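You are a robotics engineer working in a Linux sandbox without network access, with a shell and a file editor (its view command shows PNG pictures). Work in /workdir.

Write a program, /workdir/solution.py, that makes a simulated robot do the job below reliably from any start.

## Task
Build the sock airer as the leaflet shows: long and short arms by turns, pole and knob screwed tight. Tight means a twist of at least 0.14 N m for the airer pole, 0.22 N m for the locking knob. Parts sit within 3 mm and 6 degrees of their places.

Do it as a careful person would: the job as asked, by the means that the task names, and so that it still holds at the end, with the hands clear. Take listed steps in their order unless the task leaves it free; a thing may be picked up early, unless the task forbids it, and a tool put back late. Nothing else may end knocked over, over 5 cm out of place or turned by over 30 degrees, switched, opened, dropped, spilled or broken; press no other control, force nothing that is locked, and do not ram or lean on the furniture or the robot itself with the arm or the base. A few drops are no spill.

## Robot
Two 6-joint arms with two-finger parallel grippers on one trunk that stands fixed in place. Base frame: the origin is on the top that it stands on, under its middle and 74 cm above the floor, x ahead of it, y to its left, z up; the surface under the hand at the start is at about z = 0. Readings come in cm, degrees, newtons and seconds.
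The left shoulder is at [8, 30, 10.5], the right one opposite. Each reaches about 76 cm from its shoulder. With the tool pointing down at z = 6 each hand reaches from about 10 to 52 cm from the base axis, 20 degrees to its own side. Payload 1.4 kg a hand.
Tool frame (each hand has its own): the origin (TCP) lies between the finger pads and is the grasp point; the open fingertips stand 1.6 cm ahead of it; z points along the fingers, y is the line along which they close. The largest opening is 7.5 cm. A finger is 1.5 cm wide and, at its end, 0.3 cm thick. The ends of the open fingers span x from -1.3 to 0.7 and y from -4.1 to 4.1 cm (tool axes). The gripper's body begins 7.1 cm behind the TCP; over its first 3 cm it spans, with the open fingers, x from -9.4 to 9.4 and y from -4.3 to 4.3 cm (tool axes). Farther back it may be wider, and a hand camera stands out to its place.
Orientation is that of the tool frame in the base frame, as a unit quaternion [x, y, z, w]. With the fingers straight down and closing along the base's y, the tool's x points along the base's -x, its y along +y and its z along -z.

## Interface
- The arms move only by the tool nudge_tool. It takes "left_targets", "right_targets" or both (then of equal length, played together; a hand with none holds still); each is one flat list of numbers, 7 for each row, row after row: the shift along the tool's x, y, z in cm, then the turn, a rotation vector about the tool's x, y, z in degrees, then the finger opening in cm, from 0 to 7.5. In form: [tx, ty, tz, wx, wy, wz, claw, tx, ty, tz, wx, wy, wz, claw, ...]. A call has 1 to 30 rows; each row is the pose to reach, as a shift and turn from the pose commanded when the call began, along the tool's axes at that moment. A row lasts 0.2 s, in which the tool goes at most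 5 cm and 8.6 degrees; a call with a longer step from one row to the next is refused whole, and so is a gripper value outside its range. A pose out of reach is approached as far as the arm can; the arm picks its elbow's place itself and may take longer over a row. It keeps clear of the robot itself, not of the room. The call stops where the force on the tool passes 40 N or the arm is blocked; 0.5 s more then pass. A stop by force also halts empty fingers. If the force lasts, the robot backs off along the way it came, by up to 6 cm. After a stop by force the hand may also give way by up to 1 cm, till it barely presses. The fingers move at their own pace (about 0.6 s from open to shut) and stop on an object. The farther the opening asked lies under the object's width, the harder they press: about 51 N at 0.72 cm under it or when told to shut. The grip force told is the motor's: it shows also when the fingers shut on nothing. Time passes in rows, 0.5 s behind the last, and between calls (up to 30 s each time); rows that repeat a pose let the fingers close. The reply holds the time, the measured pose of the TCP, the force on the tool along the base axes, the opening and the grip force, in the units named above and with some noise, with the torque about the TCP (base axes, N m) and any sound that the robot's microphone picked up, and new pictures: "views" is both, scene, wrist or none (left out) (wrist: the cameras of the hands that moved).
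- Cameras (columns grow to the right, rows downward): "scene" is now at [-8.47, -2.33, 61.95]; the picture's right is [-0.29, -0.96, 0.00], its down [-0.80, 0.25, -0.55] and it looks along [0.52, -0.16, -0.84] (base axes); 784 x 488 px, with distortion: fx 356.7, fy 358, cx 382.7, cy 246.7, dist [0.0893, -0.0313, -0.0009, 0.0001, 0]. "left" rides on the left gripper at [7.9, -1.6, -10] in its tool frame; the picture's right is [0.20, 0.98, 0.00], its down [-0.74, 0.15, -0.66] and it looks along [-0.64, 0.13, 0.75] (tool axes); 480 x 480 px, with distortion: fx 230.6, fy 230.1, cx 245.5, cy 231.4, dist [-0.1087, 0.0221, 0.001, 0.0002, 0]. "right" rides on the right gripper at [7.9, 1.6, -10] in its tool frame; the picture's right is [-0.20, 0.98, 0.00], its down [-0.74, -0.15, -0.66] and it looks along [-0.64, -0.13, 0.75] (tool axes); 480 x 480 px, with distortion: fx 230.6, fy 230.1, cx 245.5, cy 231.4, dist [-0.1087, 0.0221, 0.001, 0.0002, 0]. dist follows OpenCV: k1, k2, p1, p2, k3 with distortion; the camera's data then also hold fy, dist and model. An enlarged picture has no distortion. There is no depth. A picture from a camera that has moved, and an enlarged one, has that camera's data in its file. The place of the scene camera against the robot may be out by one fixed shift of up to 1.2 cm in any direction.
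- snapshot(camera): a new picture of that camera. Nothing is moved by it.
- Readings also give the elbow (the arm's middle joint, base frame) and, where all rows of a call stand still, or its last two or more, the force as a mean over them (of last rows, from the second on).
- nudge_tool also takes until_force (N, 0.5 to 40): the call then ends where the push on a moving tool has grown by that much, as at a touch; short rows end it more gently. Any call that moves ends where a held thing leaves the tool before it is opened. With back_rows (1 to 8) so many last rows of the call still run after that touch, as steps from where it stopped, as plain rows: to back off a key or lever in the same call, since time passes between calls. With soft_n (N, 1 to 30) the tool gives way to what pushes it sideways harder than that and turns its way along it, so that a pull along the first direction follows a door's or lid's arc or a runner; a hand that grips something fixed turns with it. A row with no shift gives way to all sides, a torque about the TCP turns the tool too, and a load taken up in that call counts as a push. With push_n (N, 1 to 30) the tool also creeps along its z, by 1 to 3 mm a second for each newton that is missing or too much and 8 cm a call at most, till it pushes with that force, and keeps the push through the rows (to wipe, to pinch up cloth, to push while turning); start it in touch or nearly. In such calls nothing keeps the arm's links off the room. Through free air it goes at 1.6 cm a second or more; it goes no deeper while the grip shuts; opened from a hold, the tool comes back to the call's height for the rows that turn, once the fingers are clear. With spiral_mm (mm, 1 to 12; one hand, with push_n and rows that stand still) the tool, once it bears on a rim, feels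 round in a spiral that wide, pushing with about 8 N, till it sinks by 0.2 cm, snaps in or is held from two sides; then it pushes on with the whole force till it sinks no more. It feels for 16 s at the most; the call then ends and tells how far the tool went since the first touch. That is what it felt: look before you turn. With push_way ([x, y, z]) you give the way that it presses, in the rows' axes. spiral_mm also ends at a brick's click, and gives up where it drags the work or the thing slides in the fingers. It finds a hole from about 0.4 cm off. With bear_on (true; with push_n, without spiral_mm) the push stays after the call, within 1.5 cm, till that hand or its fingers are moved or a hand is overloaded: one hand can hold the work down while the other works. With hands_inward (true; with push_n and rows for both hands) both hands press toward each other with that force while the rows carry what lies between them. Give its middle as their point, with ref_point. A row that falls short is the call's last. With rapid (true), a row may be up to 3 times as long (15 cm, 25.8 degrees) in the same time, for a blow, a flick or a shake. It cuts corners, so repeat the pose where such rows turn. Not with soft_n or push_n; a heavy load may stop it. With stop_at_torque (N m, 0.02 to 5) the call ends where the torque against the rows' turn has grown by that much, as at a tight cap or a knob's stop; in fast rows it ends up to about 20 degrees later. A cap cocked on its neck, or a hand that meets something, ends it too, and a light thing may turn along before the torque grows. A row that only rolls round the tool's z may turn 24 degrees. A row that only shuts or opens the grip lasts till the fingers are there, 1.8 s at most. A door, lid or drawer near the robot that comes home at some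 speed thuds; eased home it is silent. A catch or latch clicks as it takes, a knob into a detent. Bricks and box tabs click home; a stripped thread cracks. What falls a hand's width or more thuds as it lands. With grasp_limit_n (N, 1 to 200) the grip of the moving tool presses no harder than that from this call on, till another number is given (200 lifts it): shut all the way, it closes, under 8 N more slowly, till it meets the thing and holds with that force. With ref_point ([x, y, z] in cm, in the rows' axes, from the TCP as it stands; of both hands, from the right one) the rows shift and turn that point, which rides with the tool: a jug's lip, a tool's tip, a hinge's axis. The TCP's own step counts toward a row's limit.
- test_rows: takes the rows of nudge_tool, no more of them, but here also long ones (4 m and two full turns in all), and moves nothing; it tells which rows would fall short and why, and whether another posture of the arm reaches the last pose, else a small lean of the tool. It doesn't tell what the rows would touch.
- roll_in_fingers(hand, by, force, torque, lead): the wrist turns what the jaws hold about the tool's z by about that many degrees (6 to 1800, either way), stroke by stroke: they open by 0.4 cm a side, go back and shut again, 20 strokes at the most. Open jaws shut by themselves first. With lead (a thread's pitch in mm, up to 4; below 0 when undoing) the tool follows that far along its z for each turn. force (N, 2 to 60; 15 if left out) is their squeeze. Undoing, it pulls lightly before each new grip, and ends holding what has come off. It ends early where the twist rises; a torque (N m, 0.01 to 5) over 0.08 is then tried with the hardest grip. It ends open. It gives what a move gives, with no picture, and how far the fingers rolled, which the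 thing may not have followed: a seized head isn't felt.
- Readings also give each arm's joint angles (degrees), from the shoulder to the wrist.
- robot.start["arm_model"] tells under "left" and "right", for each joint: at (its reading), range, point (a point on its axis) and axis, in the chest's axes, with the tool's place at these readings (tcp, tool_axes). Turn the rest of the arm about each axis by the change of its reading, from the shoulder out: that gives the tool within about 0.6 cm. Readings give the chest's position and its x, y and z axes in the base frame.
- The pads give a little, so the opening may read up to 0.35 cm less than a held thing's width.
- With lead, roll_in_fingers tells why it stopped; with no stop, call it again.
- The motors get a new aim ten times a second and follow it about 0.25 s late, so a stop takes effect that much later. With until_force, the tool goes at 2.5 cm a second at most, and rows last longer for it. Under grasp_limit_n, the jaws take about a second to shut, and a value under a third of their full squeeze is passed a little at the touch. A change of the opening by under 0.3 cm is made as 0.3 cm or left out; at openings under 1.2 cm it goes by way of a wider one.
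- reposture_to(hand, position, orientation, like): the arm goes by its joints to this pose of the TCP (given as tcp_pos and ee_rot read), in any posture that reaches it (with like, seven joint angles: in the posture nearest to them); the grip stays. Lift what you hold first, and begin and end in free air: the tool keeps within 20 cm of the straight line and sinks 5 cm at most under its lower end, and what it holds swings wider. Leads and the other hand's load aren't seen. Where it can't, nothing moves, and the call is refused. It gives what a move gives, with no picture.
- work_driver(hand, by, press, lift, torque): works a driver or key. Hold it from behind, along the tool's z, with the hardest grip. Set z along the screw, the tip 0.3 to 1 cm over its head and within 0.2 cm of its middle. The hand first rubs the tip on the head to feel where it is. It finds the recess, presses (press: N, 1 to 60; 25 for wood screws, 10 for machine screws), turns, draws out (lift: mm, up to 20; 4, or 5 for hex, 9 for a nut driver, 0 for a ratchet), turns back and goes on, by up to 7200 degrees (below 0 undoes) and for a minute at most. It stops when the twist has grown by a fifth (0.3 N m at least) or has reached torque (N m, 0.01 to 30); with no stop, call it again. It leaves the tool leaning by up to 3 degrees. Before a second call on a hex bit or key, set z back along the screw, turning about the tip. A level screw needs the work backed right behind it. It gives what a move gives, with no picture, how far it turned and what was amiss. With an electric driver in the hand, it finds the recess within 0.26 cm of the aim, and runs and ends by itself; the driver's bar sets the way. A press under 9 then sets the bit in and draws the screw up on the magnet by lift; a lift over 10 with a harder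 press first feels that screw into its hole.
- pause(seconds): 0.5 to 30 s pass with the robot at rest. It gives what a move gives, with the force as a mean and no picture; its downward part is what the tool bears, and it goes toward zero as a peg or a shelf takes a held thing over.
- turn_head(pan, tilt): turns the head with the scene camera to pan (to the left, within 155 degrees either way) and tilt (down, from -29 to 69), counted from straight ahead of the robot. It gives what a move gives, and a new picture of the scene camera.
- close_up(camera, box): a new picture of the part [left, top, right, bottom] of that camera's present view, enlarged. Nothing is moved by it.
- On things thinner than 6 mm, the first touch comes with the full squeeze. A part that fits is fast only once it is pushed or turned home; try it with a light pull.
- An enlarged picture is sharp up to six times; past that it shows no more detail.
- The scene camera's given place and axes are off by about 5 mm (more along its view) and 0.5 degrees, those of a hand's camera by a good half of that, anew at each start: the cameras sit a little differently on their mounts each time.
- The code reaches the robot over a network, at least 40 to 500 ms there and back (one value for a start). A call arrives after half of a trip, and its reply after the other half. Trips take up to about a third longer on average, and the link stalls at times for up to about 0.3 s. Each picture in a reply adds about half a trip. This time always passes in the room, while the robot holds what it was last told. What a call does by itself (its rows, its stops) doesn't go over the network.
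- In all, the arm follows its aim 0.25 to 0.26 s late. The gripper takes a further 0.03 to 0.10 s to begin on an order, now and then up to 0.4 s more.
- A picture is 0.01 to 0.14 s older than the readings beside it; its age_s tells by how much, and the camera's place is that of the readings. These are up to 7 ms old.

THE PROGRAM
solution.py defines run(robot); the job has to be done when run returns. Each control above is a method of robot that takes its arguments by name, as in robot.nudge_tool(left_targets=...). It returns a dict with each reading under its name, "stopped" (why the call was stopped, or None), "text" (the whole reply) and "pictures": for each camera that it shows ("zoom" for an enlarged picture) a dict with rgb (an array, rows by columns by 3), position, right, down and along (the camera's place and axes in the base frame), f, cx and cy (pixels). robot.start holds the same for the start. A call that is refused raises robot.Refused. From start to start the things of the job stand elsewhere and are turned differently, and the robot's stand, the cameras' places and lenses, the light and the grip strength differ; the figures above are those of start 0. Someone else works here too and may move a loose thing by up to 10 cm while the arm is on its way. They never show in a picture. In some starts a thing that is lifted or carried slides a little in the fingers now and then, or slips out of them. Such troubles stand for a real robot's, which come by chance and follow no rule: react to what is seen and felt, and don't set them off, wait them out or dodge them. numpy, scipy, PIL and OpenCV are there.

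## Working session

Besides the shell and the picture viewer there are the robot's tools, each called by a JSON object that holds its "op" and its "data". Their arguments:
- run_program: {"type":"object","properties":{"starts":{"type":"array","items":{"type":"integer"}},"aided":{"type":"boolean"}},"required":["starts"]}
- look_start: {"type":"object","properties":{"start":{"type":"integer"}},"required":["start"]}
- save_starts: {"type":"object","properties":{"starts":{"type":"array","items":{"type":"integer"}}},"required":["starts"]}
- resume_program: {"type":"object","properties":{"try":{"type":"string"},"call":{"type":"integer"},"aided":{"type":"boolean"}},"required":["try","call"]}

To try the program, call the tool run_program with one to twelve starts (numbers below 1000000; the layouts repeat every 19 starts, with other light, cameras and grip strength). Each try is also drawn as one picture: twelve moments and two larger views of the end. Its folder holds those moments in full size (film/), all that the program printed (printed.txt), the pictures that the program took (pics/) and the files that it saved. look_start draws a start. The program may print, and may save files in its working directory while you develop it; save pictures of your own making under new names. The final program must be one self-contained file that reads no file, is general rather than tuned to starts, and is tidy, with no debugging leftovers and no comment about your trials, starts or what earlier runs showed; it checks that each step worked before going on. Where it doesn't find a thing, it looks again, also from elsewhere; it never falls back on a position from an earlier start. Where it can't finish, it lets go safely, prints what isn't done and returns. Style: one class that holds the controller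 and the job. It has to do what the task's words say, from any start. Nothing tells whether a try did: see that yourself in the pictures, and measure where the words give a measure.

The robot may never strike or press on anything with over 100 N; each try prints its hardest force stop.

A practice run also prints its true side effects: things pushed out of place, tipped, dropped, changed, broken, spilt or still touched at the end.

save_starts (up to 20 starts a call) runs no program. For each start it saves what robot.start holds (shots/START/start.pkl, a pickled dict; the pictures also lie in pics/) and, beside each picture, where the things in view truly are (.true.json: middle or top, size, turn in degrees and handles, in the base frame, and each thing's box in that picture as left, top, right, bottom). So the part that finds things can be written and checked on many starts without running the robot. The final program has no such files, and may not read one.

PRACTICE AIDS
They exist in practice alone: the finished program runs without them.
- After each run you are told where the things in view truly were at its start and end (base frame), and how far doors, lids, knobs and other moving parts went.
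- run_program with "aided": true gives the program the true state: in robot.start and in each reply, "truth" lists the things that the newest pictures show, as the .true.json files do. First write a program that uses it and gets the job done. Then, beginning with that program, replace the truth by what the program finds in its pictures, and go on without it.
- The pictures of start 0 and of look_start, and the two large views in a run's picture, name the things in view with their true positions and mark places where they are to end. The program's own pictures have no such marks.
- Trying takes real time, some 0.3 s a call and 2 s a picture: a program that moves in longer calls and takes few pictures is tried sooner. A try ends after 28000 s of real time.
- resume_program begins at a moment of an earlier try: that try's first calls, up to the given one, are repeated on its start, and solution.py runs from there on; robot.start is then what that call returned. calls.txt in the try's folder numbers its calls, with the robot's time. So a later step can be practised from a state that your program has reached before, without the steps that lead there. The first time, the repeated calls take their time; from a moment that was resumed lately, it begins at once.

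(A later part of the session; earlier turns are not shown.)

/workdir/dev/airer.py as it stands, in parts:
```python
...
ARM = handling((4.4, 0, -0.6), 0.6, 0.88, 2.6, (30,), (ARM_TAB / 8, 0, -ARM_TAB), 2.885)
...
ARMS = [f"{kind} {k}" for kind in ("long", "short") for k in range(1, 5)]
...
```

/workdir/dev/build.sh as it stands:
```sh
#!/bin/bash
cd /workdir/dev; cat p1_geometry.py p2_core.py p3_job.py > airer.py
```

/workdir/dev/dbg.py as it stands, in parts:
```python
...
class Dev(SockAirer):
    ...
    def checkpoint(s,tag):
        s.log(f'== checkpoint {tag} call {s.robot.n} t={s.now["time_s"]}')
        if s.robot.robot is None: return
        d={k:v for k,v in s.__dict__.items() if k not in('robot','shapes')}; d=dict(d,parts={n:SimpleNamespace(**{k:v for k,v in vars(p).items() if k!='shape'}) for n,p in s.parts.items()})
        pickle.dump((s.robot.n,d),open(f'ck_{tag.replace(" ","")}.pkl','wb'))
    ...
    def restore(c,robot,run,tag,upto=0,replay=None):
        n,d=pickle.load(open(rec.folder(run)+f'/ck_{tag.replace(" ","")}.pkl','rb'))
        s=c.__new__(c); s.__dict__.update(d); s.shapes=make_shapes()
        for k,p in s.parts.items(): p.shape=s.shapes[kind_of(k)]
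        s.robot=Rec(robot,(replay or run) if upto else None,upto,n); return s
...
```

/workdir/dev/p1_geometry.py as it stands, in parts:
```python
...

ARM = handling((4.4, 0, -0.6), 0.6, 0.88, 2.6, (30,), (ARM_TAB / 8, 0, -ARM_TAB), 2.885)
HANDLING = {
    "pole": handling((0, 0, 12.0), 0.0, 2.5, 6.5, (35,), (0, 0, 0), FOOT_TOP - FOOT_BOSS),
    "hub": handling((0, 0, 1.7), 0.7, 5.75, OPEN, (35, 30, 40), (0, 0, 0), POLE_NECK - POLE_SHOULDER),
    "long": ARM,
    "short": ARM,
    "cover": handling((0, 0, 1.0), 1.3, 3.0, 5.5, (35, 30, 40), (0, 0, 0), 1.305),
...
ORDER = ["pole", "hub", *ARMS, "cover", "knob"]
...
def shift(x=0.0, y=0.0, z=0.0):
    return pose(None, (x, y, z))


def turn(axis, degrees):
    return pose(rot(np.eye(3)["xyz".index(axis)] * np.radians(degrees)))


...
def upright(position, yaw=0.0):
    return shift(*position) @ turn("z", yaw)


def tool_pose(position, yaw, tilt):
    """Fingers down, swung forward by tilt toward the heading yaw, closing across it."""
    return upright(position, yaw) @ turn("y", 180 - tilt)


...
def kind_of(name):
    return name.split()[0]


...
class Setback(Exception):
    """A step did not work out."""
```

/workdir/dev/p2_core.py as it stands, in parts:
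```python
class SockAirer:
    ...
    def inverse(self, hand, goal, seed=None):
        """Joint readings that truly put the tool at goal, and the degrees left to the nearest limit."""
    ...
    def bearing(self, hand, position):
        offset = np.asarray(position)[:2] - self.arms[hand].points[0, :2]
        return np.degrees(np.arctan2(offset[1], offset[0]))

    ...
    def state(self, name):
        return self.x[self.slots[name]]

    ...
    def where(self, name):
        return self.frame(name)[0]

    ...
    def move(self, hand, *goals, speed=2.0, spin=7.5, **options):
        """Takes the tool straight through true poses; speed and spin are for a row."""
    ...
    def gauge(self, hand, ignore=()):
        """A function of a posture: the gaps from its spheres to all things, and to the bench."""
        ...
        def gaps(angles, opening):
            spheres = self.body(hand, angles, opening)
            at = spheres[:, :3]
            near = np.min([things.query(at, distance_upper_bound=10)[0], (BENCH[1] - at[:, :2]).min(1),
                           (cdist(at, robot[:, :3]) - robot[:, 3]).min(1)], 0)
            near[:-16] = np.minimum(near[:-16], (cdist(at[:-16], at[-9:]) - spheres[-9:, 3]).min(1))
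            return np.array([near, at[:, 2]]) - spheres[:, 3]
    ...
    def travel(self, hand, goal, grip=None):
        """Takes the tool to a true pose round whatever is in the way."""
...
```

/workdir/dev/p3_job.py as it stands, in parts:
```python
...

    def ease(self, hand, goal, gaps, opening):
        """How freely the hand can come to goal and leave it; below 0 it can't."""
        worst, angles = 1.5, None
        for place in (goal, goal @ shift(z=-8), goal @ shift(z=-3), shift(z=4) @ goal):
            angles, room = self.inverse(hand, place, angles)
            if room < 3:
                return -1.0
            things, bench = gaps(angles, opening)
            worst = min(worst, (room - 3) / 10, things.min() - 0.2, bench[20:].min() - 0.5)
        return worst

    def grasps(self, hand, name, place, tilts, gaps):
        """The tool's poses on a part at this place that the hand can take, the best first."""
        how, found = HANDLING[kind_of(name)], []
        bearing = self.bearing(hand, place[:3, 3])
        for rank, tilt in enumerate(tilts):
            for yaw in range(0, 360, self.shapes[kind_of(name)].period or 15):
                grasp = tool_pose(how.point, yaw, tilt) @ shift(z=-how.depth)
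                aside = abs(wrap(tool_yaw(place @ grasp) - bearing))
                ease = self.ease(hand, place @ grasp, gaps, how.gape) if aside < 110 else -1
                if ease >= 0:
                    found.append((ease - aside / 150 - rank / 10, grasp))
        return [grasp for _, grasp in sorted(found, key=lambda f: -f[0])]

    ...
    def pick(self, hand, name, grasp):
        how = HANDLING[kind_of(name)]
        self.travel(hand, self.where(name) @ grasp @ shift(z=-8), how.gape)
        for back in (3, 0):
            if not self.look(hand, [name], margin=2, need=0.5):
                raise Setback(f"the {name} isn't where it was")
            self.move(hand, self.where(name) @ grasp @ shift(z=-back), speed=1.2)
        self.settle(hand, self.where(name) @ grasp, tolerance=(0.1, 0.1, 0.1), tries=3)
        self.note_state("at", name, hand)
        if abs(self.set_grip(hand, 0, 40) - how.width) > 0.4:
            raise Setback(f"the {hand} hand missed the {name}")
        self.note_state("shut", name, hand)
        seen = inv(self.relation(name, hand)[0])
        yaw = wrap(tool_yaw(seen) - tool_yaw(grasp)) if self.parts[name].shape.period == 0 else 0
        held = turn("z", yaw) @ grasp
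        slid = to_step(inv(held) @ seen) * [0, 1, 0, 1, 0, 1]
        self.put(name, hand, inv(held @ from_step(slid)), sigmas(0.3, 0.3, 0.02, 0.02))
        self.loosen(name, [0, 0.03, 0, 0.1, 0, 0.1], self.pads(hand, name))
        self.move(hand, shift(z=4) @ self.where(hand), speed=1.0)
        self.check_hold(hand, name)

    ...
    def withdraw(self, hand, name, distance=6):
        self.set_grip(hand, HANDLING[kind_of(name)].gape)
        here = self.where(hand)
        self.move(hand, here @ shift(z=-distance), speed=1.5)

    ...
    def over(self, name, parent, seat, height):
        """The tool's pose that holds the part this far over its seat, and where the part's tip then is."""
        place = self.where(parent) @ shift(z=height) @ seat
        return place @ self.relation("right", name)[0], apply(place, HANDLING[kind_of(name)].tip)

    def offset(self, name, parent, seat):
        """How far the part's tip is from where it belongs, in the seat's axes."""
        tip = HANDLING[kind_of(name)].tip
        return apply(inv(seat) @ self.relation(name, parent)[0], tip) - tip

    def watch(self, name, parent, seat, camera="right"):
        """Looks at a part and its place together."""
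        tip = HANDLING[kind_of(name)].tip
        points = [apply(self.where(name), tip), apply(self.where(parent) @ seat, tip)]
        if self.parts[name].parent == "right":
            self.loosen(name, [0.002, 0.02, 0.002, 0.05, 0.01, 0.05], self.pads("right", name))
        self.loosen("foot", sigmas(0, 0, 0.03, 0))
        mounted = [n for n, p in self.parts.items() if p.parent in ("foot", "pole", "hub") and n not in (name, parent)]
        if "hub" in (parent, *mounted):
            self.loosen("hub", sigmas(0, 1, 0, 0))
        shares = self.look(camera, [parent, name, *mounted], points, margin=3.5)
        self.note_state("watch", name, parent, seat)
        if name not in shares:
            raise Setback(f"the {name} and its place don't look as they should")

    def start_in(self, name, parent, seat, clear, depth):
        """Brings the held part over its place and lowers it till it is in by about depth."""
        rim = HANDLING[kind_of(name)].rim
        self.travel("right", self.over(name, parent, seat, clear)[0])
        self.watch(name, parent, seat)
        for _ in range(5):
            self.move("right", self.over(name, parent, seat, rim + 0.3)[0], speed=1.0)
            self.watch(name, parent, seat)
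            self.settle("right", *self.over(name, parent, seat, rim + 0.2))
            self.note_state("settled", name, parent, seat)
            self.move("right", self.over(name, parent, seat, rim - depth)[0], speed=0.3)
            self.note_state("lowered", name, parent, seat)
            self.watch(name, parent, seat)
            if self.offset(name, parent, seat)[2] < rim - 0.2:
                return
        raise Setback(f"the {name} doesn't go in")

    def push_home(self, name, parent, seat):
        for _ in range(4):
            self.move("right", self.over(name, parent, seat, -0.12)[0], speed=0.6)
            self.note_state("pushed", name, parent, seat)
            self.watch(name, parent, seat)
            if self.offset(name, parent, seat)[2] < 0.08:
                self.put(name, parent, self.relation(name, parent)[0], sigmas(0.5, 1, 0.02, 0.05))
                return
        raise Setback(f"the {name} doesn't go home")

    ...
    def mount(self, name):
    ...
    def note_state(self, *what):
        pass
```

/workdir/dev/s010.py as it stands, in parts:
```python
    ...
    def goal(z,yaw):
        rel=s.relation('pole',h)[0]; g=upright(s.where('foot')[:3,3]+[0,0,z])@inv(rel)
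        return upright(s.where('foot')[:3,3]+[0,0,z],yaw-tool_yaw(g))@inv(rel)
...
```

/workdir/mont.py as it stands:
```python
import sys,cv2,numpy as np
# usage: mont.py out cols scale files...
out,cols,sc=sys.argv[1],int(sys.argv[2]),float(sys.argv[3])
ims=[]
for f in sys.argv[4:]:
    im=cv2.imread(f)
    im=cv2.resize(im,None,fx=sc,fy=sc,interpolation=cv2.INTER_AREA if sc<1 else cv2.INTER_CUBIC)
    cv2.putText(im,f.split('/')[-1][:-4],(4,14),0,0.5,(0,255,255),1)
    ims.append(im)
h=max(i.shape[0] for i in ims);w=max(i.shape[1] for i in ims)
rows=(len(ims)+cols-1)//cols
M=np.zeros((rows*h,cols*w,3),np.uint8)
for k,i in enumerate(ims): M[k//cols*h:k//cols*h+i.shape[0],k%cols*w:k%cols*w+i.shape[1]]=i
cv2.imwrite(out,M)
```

```bash
cd /workdir; cat runs/013_start2/dev.txt | cut -c1-170; cat runs/013_start2/printed.txt | head -5
```

```text
[4] fit scene x5.0 foot:0.97 sur 1.1
[5] fit scene x2.3 leaflet:0.88 sur 2.6
[6] fit scene x4.0 pole:0.94 sur 1.1
[7] fit scene x6.0 hub:0.91 sur 1.7
[8] fit scene x6.1 cover:0.92 sur 1.3
[9] fit scene x4.6 long1:0.77 sur 0.4
[9] fit scene x4.6 long1:0.98 sur 0.7
[10] fit scene x4.7 long2:0.80 sur 0.7
[10] fit scene x4.7 long2:0.99 sur 0.8
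[11] fit scene x4.9 long3:0.77 sur 0.8
[11] fit scene x4.9 long3:0.94 sur 0.8
[12] fit scene x4.5 long4:0.97 sur 0.6
[12] fit scene x4.5 long4:0.77 sur 0.9
[13] fit scene x6.1 short1:0.91 sur 0.7
[13] fit scene x6.1 short1:0.67 sur 1.9
[13] fit scene x6.1 short1:0.20 sur 2.9
[13] fit scene x6.1 short1:0.18 sur 3.1
[14] fit scene x6.1 short2:0.95 sur 0.7
[14] fit scene x6.1 short2:0.68 sur 1.8
[14] fit scene x6.1 short2:0.15 sur 2.5
[14] fit scene x6.1 short2:0.15 sur 2.6
[15] fit scene x6.1 short3:0.98 sur 0.5
[15] fit scene x6.1 short3:0.68 sur 2.5
[16] fit scene x6.1 short4:0.95 sur 0.4
[16] fit scene x6.1 short4:0.67 sur 0.5
[17] fit scene x6.1 knob:0.98 sur 1.2
   foot@None [ 32.92 -18.56  -0.  ] [-0. -0. -0.] sd [0.271 0.27  0.018] [0.05 0.05 0.  ]
   leaflet@None [ 52.86 -13.51  -0.19] [-0.6 -0.2  0.7] sd [0.273 0.309 0.038] [0.11 0.19 0.37]
   pole@None [ 47.72 -55.9    1.  ] [-0.  0.  0.] sd [0.375 0.309 0.087] [0.04 0.05 0.  ]
   hub@None [43.94 13.38  0.  ] [  0.    0.  -16.4] sd [0.323 0.274 0.02 ] [0.05 0.05 0.35]
   cover@None [39.24 26.94  0.  ] [ 0. -0.  0.] sd [0.357 0.279 0.02 ] [0.05 0.05 0.  ]
   long 1@None [21.85 16.94  4.2 ] [ 0.1 -0.1  0.5] sd [0.322 0.269 0.029] [0.19 0.14 0.33]
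   long 2@None [21.93  8.14  4.2 ] [ 0.1 -0.1  0.5] sd [0.297 0.269 0.03 ] [0.19 0.14 0.33]
   long 3@None [21.96  3.73  4.2 ] [ 0.1 -0.2  0.5] sd [0.287 0.269 0.03 ] [0.19 0.14 0.33]
   long 4@None [21.89 12.54  4.2 ] [ 0.1 -0.1  0.5] sd [0.309 0.269 0.03 ] [0.2  0.14 0.33]
   short 1@None [ 22.34 -41.04   4.2 ] [0.  0.  0.5] sd [0.312 0.27  0.029] [0.21 0.14 0.34]
   short 2@None [ 22.38 -45.44   4.2 ] [-0.1 -0.   0.5] sd [0.326 0.27  0.029] [0.21 0.15 0.35]
   short 3@None [ 22.44 -54.23   4.2 ] [-0.   0.   0.5] sd [0.357 0.271 0.029] [0.22 0.14 0.35]
   short 4@None [ 22.42 -49.84   4.2 ] [-0.   0.   0.5] sd [0.341 0.271 0.029] [0.22 0.14 0.35]
   knob@None [ 51.1  -44.33   0.9 ] [-0.  -0.  -7.8] sd [0.329 0.32  0.118] [0.05 0.05 0.88]
   rack long@None [21.9  10.34  0.  ] [0. 0. 0.] sd [0.1 0.1 0. ] [0. 0. 0.]
   rack short@None [ 22.39 -47.64   0.  ] [0. 0. 0.] sd [0.1 0.1 0. ] [0. 0. 0.]
== checkpoint pole call 17 t=7.6
[20] fit right x1.8 pole:0.89 sur 1.9
[22] fit right x1.4 pole:0.90 sur 1.5
[24] at pole pads [ 0.04 -0.04  0.01] tilt 35.1 roll -0.3 sd 0.21 F[-5.7, 2.4, -1.6] Tz 0.03 o6.5 g0.1 
[25] shut pole pads [ 0.02 -0.04  0.04] tilt 35.0 roll -0.2 sd 0.21 F[2.4, -1.7, -0.1] Tz 0.02 o2.38 g35.0 
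[27] fit right x1.3 pole:1.00 sur 0.6
[27] held pole pads [ 0.06 -0.01  0.03] tilt 34.9 roll -0.1 sd 0.11 F[-3.2, 0.7, -2.2] Tz 0.02 o2.38 g35.4 
[29] fit right x3.4 foot:0.90 pole:0.81 sur 2.4
[29] watch pole off [-0.6   0.59  2.67] [ 0.7  1.7 -0.8] sd 0.05 F[3.4, -1.2, -0.2] Tz -0.06 o2.38 g35.5 
[31] fit right x3.5 foot:0.92 pole:0.81 sur 2.3
[31] watch pole off [0.09 0.21 1.41] [0.4 0.5 0. ] sd 0.05 F[3.2, 1.9, 2.5] Tz -0.01 o2.38 g35.0 
[35] settled pole off [ 0.   -0.01  1.35] [-0.2 -0.1 -0.2] sd 0.05 F[2.3, 1.1, 1.9] Tz -0.04 o2.38 g35.7 
[36] lowered pole off [ 0.03 -0.    0.64] [-0.1 -0.1  0. ] sd 0.06 F[4.6, 0.1, 2.5] Tz -0.01 o2.38 g35.2 
[37] fit right x3.6 foot:0.94 pole:0.90 sur 2.1
[37] watch pole off [ 0.01 -0.01  0.69] [-0.2  0.   0. ] sd 0.05 F[4.6, 0.1, 2.5] Tz -0.01 o2.38 g35.2 
[38] stroke 100 pole at [0.   0.   4.06] sd 0.05 F[-1.8, -4.3, -6.1] Tz 0.02 o2.38 g35.0 
[40] fit right x3.6 foot:0.94 pole:0.82 sur 2.0
[40] watch pole off [-0.01 -0.01  0.52] [  0.    0.  -99.7] sd 0.02 F[-0.2, -1.2, -3.1] Tz 0.0 o3.68 g0.0 
[43] stroke 99 pole at [-0.01 -0.01  3.89] sd 0.02 F[-2.8, -5.1, 0.3] Tz 0.05 o2.41 g33.7 
[47] stroke 99 pole at [-0.01 -0.01  3.85] sd 0.02 F[-2.2, -4.1, -0.9] Tz 0.08 o2.38 g37.0 
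[51] stroke 100 pole at [-0.01 -0.01  3.82] sd 0.02 F[-1.4, -4.2, -0.2] Tz 0.06 o2.41 g34.0 
[55] stroke 99 pole at [-0.01 -0.01  3.79] sd 0.02 F[-2.5, -2.2, 0.1] Tz 0.04 o2.38 g36.8 
[59] stroke 100 pole at [-0.01 -0.01  3.75] sd 0.02 F[-2.1, -3.1, 0.0] Tz 0.09 o2.41 g35.9 
[63] stroke 100 pole at [-0.01 -0.01  3.72] sd 0.02 F[-2.2, -3.3, 0.6] Tz 0.05 o2.38 g35.9 
[67] stroke 100 pole at [-0.01 -0.01  3.68] sd 0.02 F[-0.4, -4.4, 0.5] Tz 0.04 o2.41 g36.9 
[71] stroke 100 pole at [-0.01 -0.01  3.65] sd 0.02 F[-0.5, -5.4, 0.4] Tz 0.09 o2.38 g35.8 
[73] fit right x3.9 foot:0.90 pole:0.82 sur 0.9
[73] watch pole off [-0.01 -0.01  0.24] [   0.     0.1 -175.5] sd 0.02 F[1.0, 0.0, 0.8] Tz 0.0 o3.68 g0.1 
[76] stroke 99 pole at [-0.01 -0.01  3.61] sd 0.02 F[1.0, -3.6, -0.8] Tz 0.09 o2.41 g36.4 
[80] stroke 99 pole at [-0.01 -0.01  3.58] sd 0.02 F[-1.2, -3.7, -1.0] Tz 0.09 o2.38 g32.8 
[84] stroke 99 pole at [-0.01 -0.01  3.54] sd 0.02 F[0.7, -5.2, -3.9] Tz 0.06 o2.41 g37.1 
[88] stroke 100 pole at [-0.01 -0.01  3.51] sd 0.02 F[-2.8, -3.8, 0.1] Tz 0.09 o2.38 g36.2 
[92] stroke 100 pole at [-0.01 -0.01  3.47] sd 0.02 F[-0.3, -2.8, 0.4] Tz 0.09 o2.41 g33.4 
[96] stroke 78 pole at [-0.01 -0.01  3.45] sd 0.02 F[2.0, 3.2, 2.6] Tz -0.19 o2.38 g36.6 stopped in row 12 (right hand): the torque grew by the amount asked; the commande
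[98] fit right x3.9 foot:0.88 pole:0.97 sur 1.1
[98] watch pole off [-0.   -0.01  0.06] [  0.1   0.  -30.7] sd 0.02 F[2.6, 2.7, 2.6] Tz -0.06 o3.68 g0.1 
== checkpoint hub call 100 t=202.2
[103] fit right x4.0 hub:0.90 sur 2.1
[105] fit right x3.0 hub:0.85 sur 1.3
[107] at hub pads [ 0.08  0.05 -0.08] tilt 40.3 roll -0.2 sd 0.09 F[-4.9, -6.4, -0.9] Tz -0.01 o7.48 g0.0 
[108] shut hub pads [ 0.12  0.17 -0.  ] tilt 40.2 roll -0.2 sd 0.10 F[-6.3, -6.5, -0.4] Tz 0.0 o5.68 g33.6 
[110] fit right x3.3 hub:0.85 sur 0.8
[110] held hub pads [-0.    0.21 -0.01] tilt 40.6 roll -0.1 sd 0.06 F[4.1, 3.6, -2.2] Tz 0.0 o5.68 g33.8 
[112] fit right x2.0 pole:0.88 hub:0.83 sur 1.2
[112] watch hub off [-0.16  0.09  6.85] [0.1 0.1 0.3] sd 0.05 F[2.4, 1.9, 2.6] Tz 0.04 o5.68 g33.8 
[114] fit right x2.4 pole:0.94 hub:0.86 sur 1.0
[114] watch hub off [ 0.14 -0.4   4.86] [-0.4 -0.1 -0. ] sd 0.04 F[1.9, 2.4, 2.1] Tz -0.01 o5.68 g33.7 
[116] settled hub off [-0.03  0.02  4.78] [-0.4 -0.1 -0. ] sd 0.04 F[-3.1, -1.2, -3.3] Tz -0.03 o5.68 g33.8 
[117] lowered hub off [-0.12  0.04  4.51] [0.3 0.2 0. ] sd 0.05 F[-2.6, -0.6, 10.2] Tz 0.07 o5.68 g34.0 
[118] fit right x2.4 pole:0.89 hub:0.84 sur 3.2
[118] watch hub off [-0.02  0.06  4.58] [0.3 0.2 0. ] sd 0.03 F[-2.6, -0.6, 10.2] Tz 0.07 o5.68 g34.0 
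[120] fit right x2.4 pole:0.90 hub:0.85 sur 4.0
[120] watch hub off [-0.02 -0.02  4.6 ] [ 0.1  0.1 -0.1] sd 0.03 F[-3.7, -1.6, -4.3] Tz -0.03 o5.68 g33.3 
[123] settled hub off [ 0.02 -0.01  4.9 ] [ 0.1  0.1 -0.1] sd 0.04 F[-2.6, -1.8, -5.0] Tz 0.0 o5.68 g33.9 
[124] lowered hub off [ 0.07 -0.1   3.98] [-0.4  0.1 -0.1] sd 0.04 F[2.7, 4.0, 3.0] Tz -0.06 o5.68 g34.4 
[125] fit right x2.5 pole:0.91 hub:0.84 sur 0.9
[125] watch hub off [ 0.03 -0.11  3.99] [-0.3  0.1 -0.2] sd 0.03 F[2.7, 4.0, 3.0] Tz -0.06 o5.68 g34.4 
[126] pushed hub off [-0.04 -0.02  0.03] [-0.1  0.3  0.1] sd 0.06 F[-1.1, 0.4, 6.8] Tz 0.03 o5.68 g34.2 
[127] fit right x3.8 pole:0.85 hub:0.80 sur 1.3
[127] watch hub off [-0.02 -0.08  0.05] [-0.1  0.2  0.1] sd 0.05 F[-1.1, 0.4, 6.8] Tz 0.03 o5.68 g34.2 
== checkpoint long 1 call 129 t=241.4
[132] fit left x2.8 long1:0.98 sur 1.0
[134] fit left x2.5 long1:0.97 sur 2.0
[137] at long 1 pads [ 0.04 -0.01 -0.07] tilt 29.7 roll 0.2 sd 0.21 F[-2.2, 1.7, -1.0] Tz 0.02 o2.64 g0.0 
[138] shut long 1 pads [ 0.02  0.09 -0.02] tilt 29.9 roll 0.7 sd 0.21 F[2.9, -1.1, 0.0] Tz -0.03 o0.81 g36.7 
[140] fit left x2.8 long1:0.95 sur 1.8
[140] held long 1 pads [ 0.04  0.   -0.  ] tilt 29.3 roll -0.2 sd 0.09 F[0.3, 0.9, -3.6] Tz -0.04 o0.81 g36.5 
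[142] fit left x2.7 long1:0.49 sur 1.4
Traceback (most recent call last):
```

View /workdir/runs/013_start2/film.png

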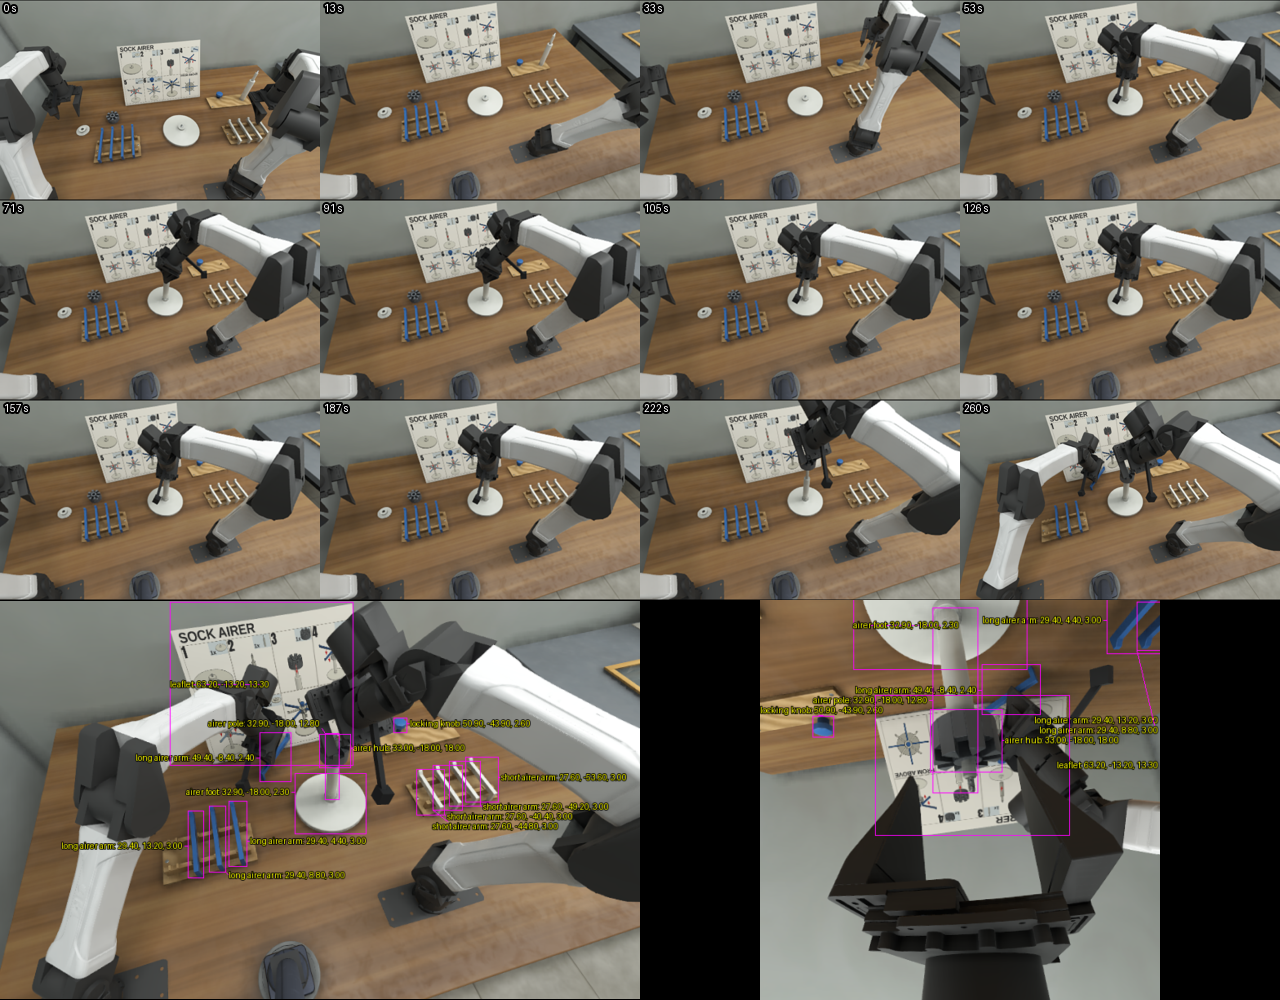

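```bash
cd /workdir; cat > /tmp/a.py <<'E'
import sys; sys.path.insert(0,'/workdir/dev')
from dbg import *
s=Dev.restore(None,13,'long 1')
print(s.arms['right'].limits.T, np.degrees(s.state('right joints')))
for n in ARMS:
    g=s.gauge('right',ignore=(n,)); how=ARM
    for tilt in (20,30):
        G=s.where(n)@tool_pose(how.point,0,tilt)@shift(z=-how.depth)
        out=[]
        for p in (G,G@shift(z=-8),shift(z=4)@G):
            a,r=s.inverse('right',p); t,b=g(a,2.6); out.append(f'{a.round(0)} r{r:.0f} gap{t.min():.1f}@{t.argmin()} b{b[20:].min():.1f}@{b[20:].argmin()+20}')
        print(n,s.where(n)[1,3].round(),tilt,' | '.join(out))
E
python3 /tmp/a.py
```

```text
[[-148.  -88.   20.  -88.    2. -118.]
 [ 173.  118.  175.   88.  178.  118.]] [-0.14674946  0.31021289  0.59099921 -2.91731365 -1.81359536  2.39501362]
long 1 17.0 20 [ 68.  74.  15.  97. 109.  63.] r-90 gap-1.0@16 b1.9@50 | [ 71.  -1. 141. 344. 111.  66.] r-90 gap1.7@10 b1.9@50 | [ 68.   9. 152. 316. 110.  63.] r-90 gap-0.7@15 b1.9@50
long 1 17.0 30 [ 71.  58.  37.  76. 119.  65.] r12 gap1.0@2 b1.9@50 | [ 76.  61. 158. 227. 121.  70.] r-90 gap-0.9@29 b-3.8@26 | [ 71.  69.  15.  97. 119.  65.] r-90 gap-0.3@12 b1.9@50
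long 2 8.0 20 [ 63.  36.  74.  62. 109.  59.] r26 gap1.1@2 b1.9@50 | [ 66.  34.  61.  79. 109.  62.] r9 gap6.5@10 b1.9@50 | [ 63.  36.  66.  71. 109.  59.] r17 gap3.5@0 b1.9@50
long 2 8.0 30 [ 67.  32.  82.  55. 118.  61.] r33 gap1.0@2 b1.9@50 | [ 72.  28.  72.  71. 119.  66.] r17 gap6.0@10 b1.9@50 | [ 67.  31.  74.  64. 118.  61.] r24 gap3.5@0 b1.9@50
long 3 4.0 20 [ 60.  27.  88.  56. 108.  56.] r32 gap1.1@2 b1.9@50 | [ 64.  23.  77.  73. 109.  59.] r15 gap6.5@0 b1.9@50 | [ 60.  26.  81.  65. 108.  56.] r23 gap3.5@0 b1.9@50
long 3 4.0 30 [ 64.  23.  96.  49. 118.  58.] r39 gap1.0@2 b1.9@50 | [ 70.  18.  86.  66. 119.  64.] r22 gap6.0@0 b1.9@50 | [ 64.  21.  89.  57. 118.  58.] r31 gap3.5@0 b1.9@50
long 4 13.0 20 [ 66.  47.  55.  71. 109.  61.] r17 gap1.1@2 b1.9@50 | [ 69.  49.  35.  91. 110.  64.] r-3 gap6.5@10 b1.9@50 | [ 66.  49.  43.  81. 109.  61.] r7 gap3.5@0 b1.9@50
long 4 13.0 30 [ 69.  43.  64.  63. 119.  63.] r25 gap1.0@2 b1.9@50 | [ 74.  41.  52.  80. 120.  68.] r8 gap6.0@10 b1.9@50 | [ 69.  43.  55.  72. 119.  63.] r16 gap3.5@0 b1.9@50
short 1 -41.0 20 [-26. -12. 135.  43.  83. -28.] r40 gap0.9@2 b1.9@50 | [-29. -20. 123.  63.  82. -31.] r25 gap6.4@29 b1.9@50 | [-26. -14. 127.  53.  83. -28.] r35 gap3.5@10 b1.9@50
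short 1 -41.0 30 [-30. -20. 143.  35.  77. -30.] r32 gap0.8@2 b1.9@50 | [-37. -31. 132.  58.  75. -36.] r30 gap4.5@29 b1.9@50 | [-30. -23. 135.  45.  77. -29.] r40 gap3.5@10 b1.9@50
short 2 -45.0 20 [-35.  -6. 130.  43.  81. -37.] r45 gap0.9@2 b1.9@50 | [-39. -14. 118.  63.  80. -40.] r25 gap6.5@0 b1.9@50 | [-35.  -9. 122.  53.  81. -36.] r35 gap3.5@0 b1.9@50
short 2 -45.0 30 [-40. -13. 138.  35.  73. -39.] r37 gap0.9@2 b1.9@50 | [-47. -23. 127.  57.  71. -46.] r31 gap6.0@0 b1.9@50 | [-40. -16. 130.  45.  73. -39.] r43 gap3.5@0 b1.9@50
short 3 -54.0 20 [-49.   7. 116.  46.  77. -50.] r42 gap1.0@2 b1.9@50 | [-52.   1. 105.  65.  77. -54.] r23 gap6.5@0 b1.9@50 | [-48.   5. 109.  56.  77. -50.] r32 gap3.5@0 b1.9@50
short 3 -54.0 30 [-53.   2. 123.  39.  69. -52.] r49 gap0.9@2 b1.9@50 | [-60.  -5. 114.  59.  67. -59.] r29 gap6.0@0 b1.9@50 | [-53.  -0. 116.  48.  69. -52.] r40 gap3.5@0 b1.9@50
short 4 -50.0 20 [-43.   0. 123.  44.  79. -44.] r44 gap1.0@2 b1.9@50 | [-47.  -7. 112.  64.  78. -48.] r24 gap6.5@0 b1.9@50 | [-42.  -2. 116.  54.  79. -44.] r34 gap3.5@0 b1.9@50
short 4 -50.0 30 [-47.  -6. 131.  37.  71. -46.] r44 gap0.9@2 b1.9@50 | [-54. -14. 121.  58.  68. -54.] r30 gap6.0@0 b1.9@50 | [-47.  -8. 124.  46.  71. -46.] r42 gap3.5@0 b1.9@50
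```

```bash
cd /workdir/runs/013_start2/ov; python3 /workdir/mont.py /workdir/pics/m.png 3 1 0114.jpg 0118.jpg 0125.jpg 0127.jpg 0132.jpg 0140.jpg
```

```text
(no output)
```

View /workdir/pics/m.png

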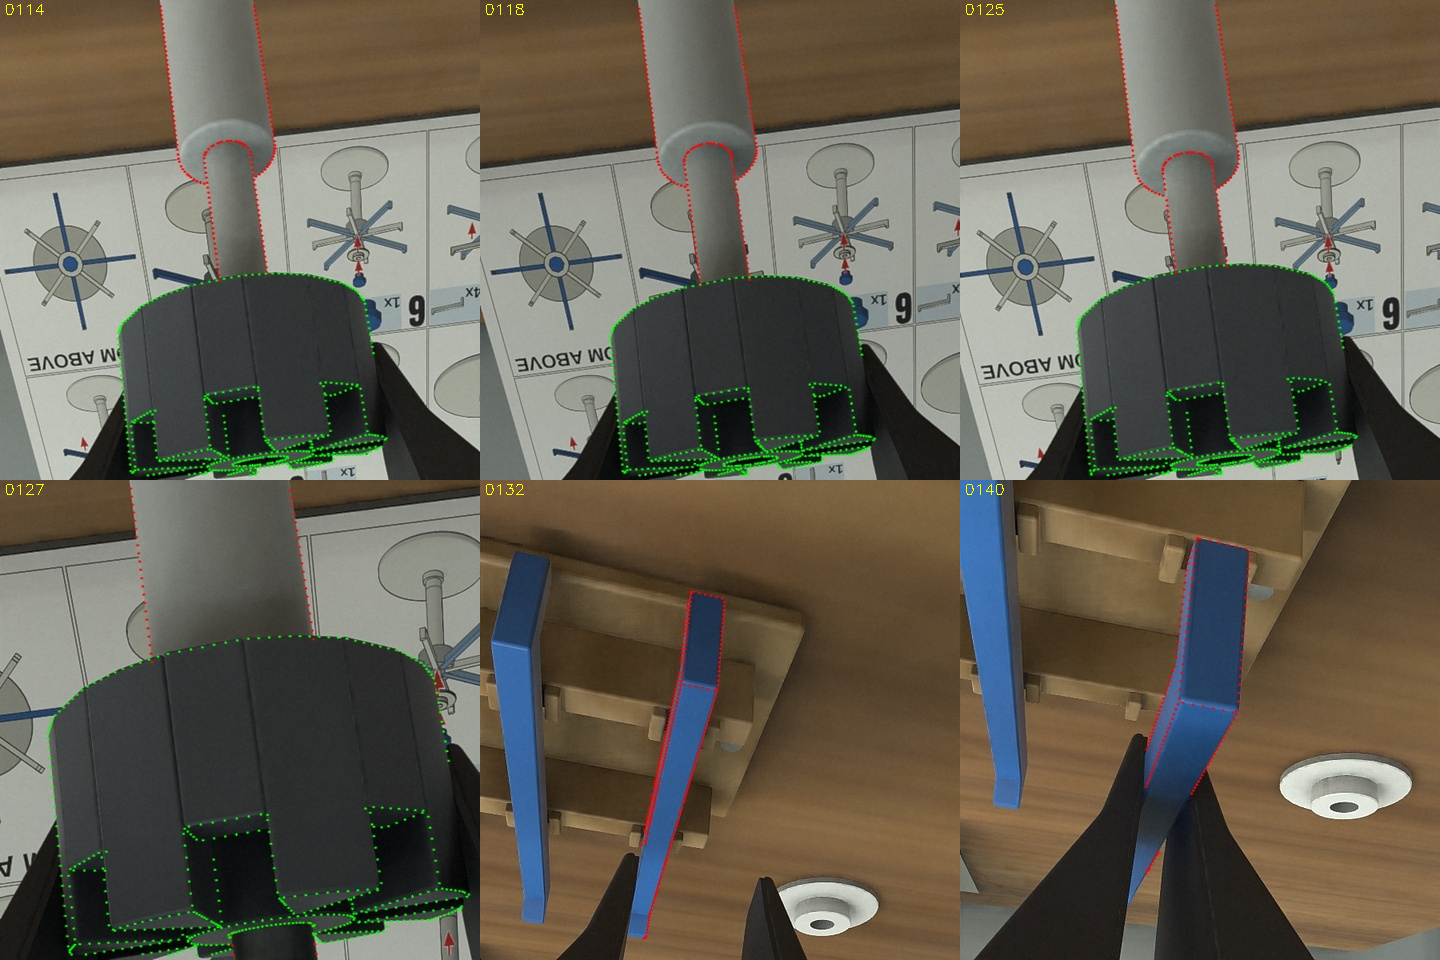

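```bash
cd /workdir; python3 - <<'E'
p='dev/p3_job.py'; s=open(p).read()
a=s.index('    def ease('); b=s.index('    def grasps(')
s=s[:a]+'''    def away(self, hand, goal, back=0.0, up=0.0):
        """goal drawn back along the fingers and raised, leaning outward where the arm is short of reach."""
        plane = upright(goal[:3, 3], self.bearing(hand, goal[:3, 3]))
        places = []
        for rate in (0, 0.7, 1.4, 2.1):
            place = shift(z=up) @ plane @ turn("y", -rate * (back + up)) @ inv(plane) @ goal @ shift(z=-back)
            places.append((self.inverse(hand, place)[1], place))
            if places[-1][0] > 8:
                break
        return max(places, key=lambda p: p[0])[1]

    def ease(self, hand, goal, gaps, opening):
        """How freely the hand can come to goal and leave it; below 0 it can't."""
        worst = 1.5
        for back, up in ((0, 0), (8, 0), (3, 0), (0, 4)):
            angles, room = self.inverse(hand, self.away(hand, goal, back, up) if back + up else goal)
            things, bench = gaps(angles, opening)
            worst = min(worst, (room - 3) / 10, things.min() - 0.2, bench[20:].min() - 0.5)
            if worst < 0:
                break
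        return worst

'''+s[b:]
s=s.replace("self.travel(hand, self.where(name) @ grasp @ shift(z=-8), how.gape)","self.travel(hand, self.away(hand, self.where(name) @ grasp, 8), how.gape)")
s=s.replace("self.move(hand, self.where(name) @ grasp @ shift(z=-back), speed=1.2)","self.move(hand, self.away(hand, self.where(name) @ grasp, back), speed=1.2)")
s=s.replace("self.move(hand, shift(z=4) @ self.where(hand), speed=1.0)","self.move(hand, self.away(hand, self.where(hand), up=4), speed=1.0)")
s=s.replace('''        here = self.where(hand)
        self.move(hand, here @ shift(z=-distance), speed=1.5)''','''        self.move(hand, self.away(hand, self.where(hand), distance), speed=1.5)''')
a=s.index('    def start_in('); b=s.index('    def push_home(')
s=s[:a]+'''    def creep(self, name, parent, seat, low):
        """Lowers the held part in short steps, keeping its tip over its place against the joints' friction."""
        for _ in range(14):
            miss = self.offset(name, parent, seat)
            self.note_state("creep", name, parent, seat)
            astray = norm(miss[:2])
            if miss[2] < low + 0.04 and astray < 0.035:
                break
            drop = np.clip(miss[2] - low, 0, 0.25) * (astray < 0.05 + (miss[2] - low) / 2)
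            self.move("right", self.over(name, parent, seat, max(miss[2] - drop, low))[0], speed=1.0)

    def start_in(self, name, parent, seat, clear, depth):
        """Brings the held part over its place and lowers it till it is in by about depth."""
        rim = HANDLING[kind_of(name)].rim
        self.travel("right", self.over(name, parent, seat, clear)[0])
        self.watch(name, parent, seat)
        for _ in range(5):
            self.move("right", self.over(name, parent, seat, rim + 0.6)[0], speed=1.0)
            self.watch(name, parent, seat)
            self.watch(name, parent, seat, "scene")
            self.creep(name, parent, seat, rim + 0.1)
            drop = self.offset(name, parent, seat)[2] - rim + depth
            self.move("right", shift(z=-drop) @ self.where("right"), speed=0.3)
            self.note_state("lowered", name, parent, seat)
            self.watch(name, parent, seat)
            if self.offset(name, parent, seat)[2] < rim - 0.2:
                return
        raise Setback(f"the {name} doesn't go in")

'''+s[b:]
s=s.replace("        if name not in shares:\n","        if name not in shares and camera != \"scene\":\n")
open(p,'w').write(s)
E
sed -i 's/2.6, (30,), (ARM/2.6, (30, 35), (ARM/' dev/p1_geometry.py; dev/build.sh
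cat > solution.py <<'E'
import sys; sys.path.insert(0,'/workdir/dev')
from dbg import *
def run(robot):
    s=Dev.restore(robot,13,'long 1')
    try:
        for n in ORDER[2:4]: s.mount(n)
    except Setback as e: print(e)
    s.checkpoint('end')
E
```

```text
(no output)
```

{"op": "resume_program", "data": {"try": "013_start2", "call": 129}}

```text
start 2: the program ran to its end; ended at 282 s after 32 calls; force stops 0; side effects: airer long is still touched; picture: runs/014_start2/film.png
truly, at the start (base frame, cm): airer hub middle [44.3, 13.8, 1.6], turned -62.0 degrees; long airer arm middle [29.4, 17.6, 3.0], turned 0.0 degrees; long airer arm middle [29.4, 13.2, 3.0], turned 0.0 degrees; long airer arm middle [29.4, 8.8, 3.0], turned 0.0 degrees; long airer arm middle [29.4, 4.4, 3.0], turned 0.0 degrees; short airer arm middle [27.6, -40.4, 3.0], turned 0.0 degrees; short airer arm middle [27.6, -44.8, 3.0], turned 0.0 degrees; short airer arm middle [27.6, -49.2, 3.0], turned 0.0 degrees; short airer arm middle [27.6, -53.6, 3.0], turned 0.0 degrees; hub cover middle [39.7, 27.4, 0.7], turned -124.0 degrees; airer pole middle [47.5, -55.5, 10.4], turned -90.0 degrees; locking knob middle [50.9, -43.9, 2.6], turned 172.0 degrees; airer foot middle [33.0, -18.0, 2.3], turned -90.0 degrees
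truly, at the end (base frame, cm): airer hub middle [33.0, -18.0, 18.0], turned -126.0 degrees; long airer arm middle [37.8, -11.2, 18.6], turned 55.0 degrees; long airer arm middle [29.4, 13.2, 3.0], turned 0.0 degrees; long airer arm middle [29.4, 8.8, 3.0], turned 0.0 degrees; long airer arm middle [29.4, 4.4, 3.0], turned 0.0 degrees; short airer arm middle [27.6, -40.4, 3.0], turned 0.0 degrees; short airer arm middle [27.6, -44.8, 3.0], turned 0.0 degrees; short airer arm middle [27.6, -49.2, 3.0], turned 0.0 degrees; short airer arm middle [27.6, -53.6, 3.0], turned 0.0 degrees; hub cover middle [39.7, 27.4, 0.7], turned -124.0 degrees; airer pole middle [32.9, -18.0, 12.8], turned -15.0 degrees; locking knob middle [50.9, -43.9, 2.6], turned 172.0 degrees; airer foot middle [32.9, -18.0, 2.3], turned -90.0 degrees; leaflet middle [62.3, -13.0, 13.3], turned -89.0 degrees
the long 1 and its place don't look as they should
```

```bash
cd /workdir; cat runs/014_start2/dev.txt | cut -c1-170
```

```text
== checkpoint long 1 call 129 t=241.4
[132] fit right x2.7 long1:0.93 sur 1.4
[134] fit right x2.4 long1:0.83 sur 2.9
[135] at long 1 pads [-0.09 -0.08 -0.09] tilt 29.9 roll -0.2 sd 0.08 F[-4.2, -9.6, -2.5] Tz -0.04 o2.58 g0.0 
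[136] shut long 1 pads [-0.08  0.02 -0.26] tilt 29.7 roll -0.4 sd 0.09 F[0.2, 1.0, 0.3] Tz -0.02 o0.81 g38.5 
[138] fit right x2.7 long1:0.93 sur 2.5
[138] held long 1 pads [-0.21 -0.02 -0.23] tilt 30.0 roll 0.2 sd 0.06 F[-1.2, -5.0, -2.8] Tz -0.02 o0.81 g38.7 
[140] fit right x2.0 hub:0.88 long1:0.95 pole:0.65 sur 3.9
[140] watch long 1 off [-0.03 -0.15  4.13] [-0.4 -0.6 -0.6] sd 0.04 F[2.0, -0.1, 0.8] Tz -0.09 o0.81 g38.9 
[142] fit right x2.2 hub:0.88 long1:0.96 pole:0.63 sur 1.9
[142] watch long 1 off [-0.24  0.02  3.57] [ 0.2  0.1 -0.2] sd 0.04 F[1.0, 0.8, 3.1] Tz -0.05 o0.81 g38.9 
[143] fit scene x6.0 hub:0.91 long1:0.94 pole:0.79 sur 4.1
[143] watch long 1 off [-0.14  0.01  3.48] [ 0.3  0.2 -0.1] sd 0.03 F[1.0, 0.8, 3.1] Tz -0.05 o0.81 g38.9 
[143] creep long 1 off [-0.14  0.01  3.48] [ 0.3  0.2 -0.1] sd 0.03 F[1.0, 0.8, 3.1] Tz -0.05 o0.81 g38.9 
[144] creep long 1 off [-0.03  0.01  3.08] [0.2 0.1 0.2] sd 0.04 F[5.8, 1.3, 4.3] Tz -0.1 o0.81 g38.8 
[145] creep long 1 off [ 0.08 -0.02  2.96] [0.1 0.  0.3] sd 0.04 F[3.3, 0.5, 2.3] Tz 0.04 o0.81 g38.9 
[146] creep long 1 off [ 0.05 -0.04  3.04] [-0.2  0.1 -0. ] sd 0.04 F[-1.0, 0.7, -1.3] Tz 0.02 o0.81 g38.9 
[147] creep long 1 off [-0.05  0.04  3.  ] [-0.1  0.2 -0. ] sd 0.04 F[4.4, 1.6, 4.1] Tz 0.02 o0.81 g38.8 
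[148] creep long 1 off [-0.05 -0.03  3.02] [ 0.   0.1 -0.1] sd 0.04 F[-1.7, -0.9, -1.9] Tz 0.0 o0.81 g38.6 
[149] creep long 1 off [-0.05  0.05  3.04] [-0.2 -0.2 -0.1] sd 0.05 F[4.7, 1.5, 2.2] Tz 0.01 o0.81 g38.5 
[150] creep long 1 off [ 0.11 -0.08  3.04] [-0.2 -0.2 -0.1] sd 0.05 F[-4.5, -1.5, -5.1] Tz -0.04 o0.81 g38.7 
[151] creep long 1 off [0.07 0.03 2.9 ] [ 0.  -0.1  0.1] sd 0.05 F[4.0, 1.7, 1.6] Tz 0.04 o0.81 g38.8 
[152] creep long 1 off [0.05 0.02 2.93] [ 0.  -0.1  0.1] sd 0.05 F[3.4, 1.1, 1.8] Tz 0.04 o0.81 g39.2 
[153] creep long 1 off [-0.03 -0.02  3.09] [-0.   0.  -0.1] sd 0.05 F[-0.9, -0.2, -3.1] Tz -0.05 o0.81 g38.9 
[154] creep long 1 off [-0.    0.04  3.04] [ 0.1 -0.  -0.1] sd 0.05 F[-0.1, 0.1, 1.2] Tz -0.01 o0.81 g39.1 
[155] creep long 1 off [-0.06 -0.04  3.02] [ 0.   0.1 -0.1] sd 0.05 F[0.9, 0.3, 0.9] Tz -0.05 o0.81 g38.6 
[156] creep long 1 off [0.08 0.02 2.99] [0.  0.1 0.2] sd 0.05 F[-4.1, -1.3, -3.7] Tz -0.05 o0.81 g38.7 
[158] lowered long 1 off [-0.15  0.03  2.25] [ 0.2 -0.  -0.1] sd 0.06 F[3.4, 1.7, 3.2] Tz 0.0 o0.81 g38.8 
[159] fit right x2.4 hub:0.85 long1:0.93 pole:0.65 sur 2.9
[159] watch long 1 off [-0.11  0.05  2.31] [ 0.   0.1 -0.4] sd 0.04 F[3.4, 1.7, 3.2] Tz 0.0 o0.81 g38.8 
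[160] pushed long 1 off [-0.04 -0.06  0.02] [-0.3 -0.2 -0.3] sd 0.06 F[2.9, 1.2, 6.8] Tz -0.02 o0.81 g38.4 
[161] fit right x2.8 hub:0.77 pole:0.45 sur 2.3
[161] watch long 1 off [-0.09 -0.01  0.09] [-0.3 -0.3  0.8] sd 0.10 F[2.9, 1.2, 6.8] Tz -0.02 o0.81 g38.4 
== checkpoint end call 161 t=281.5
```

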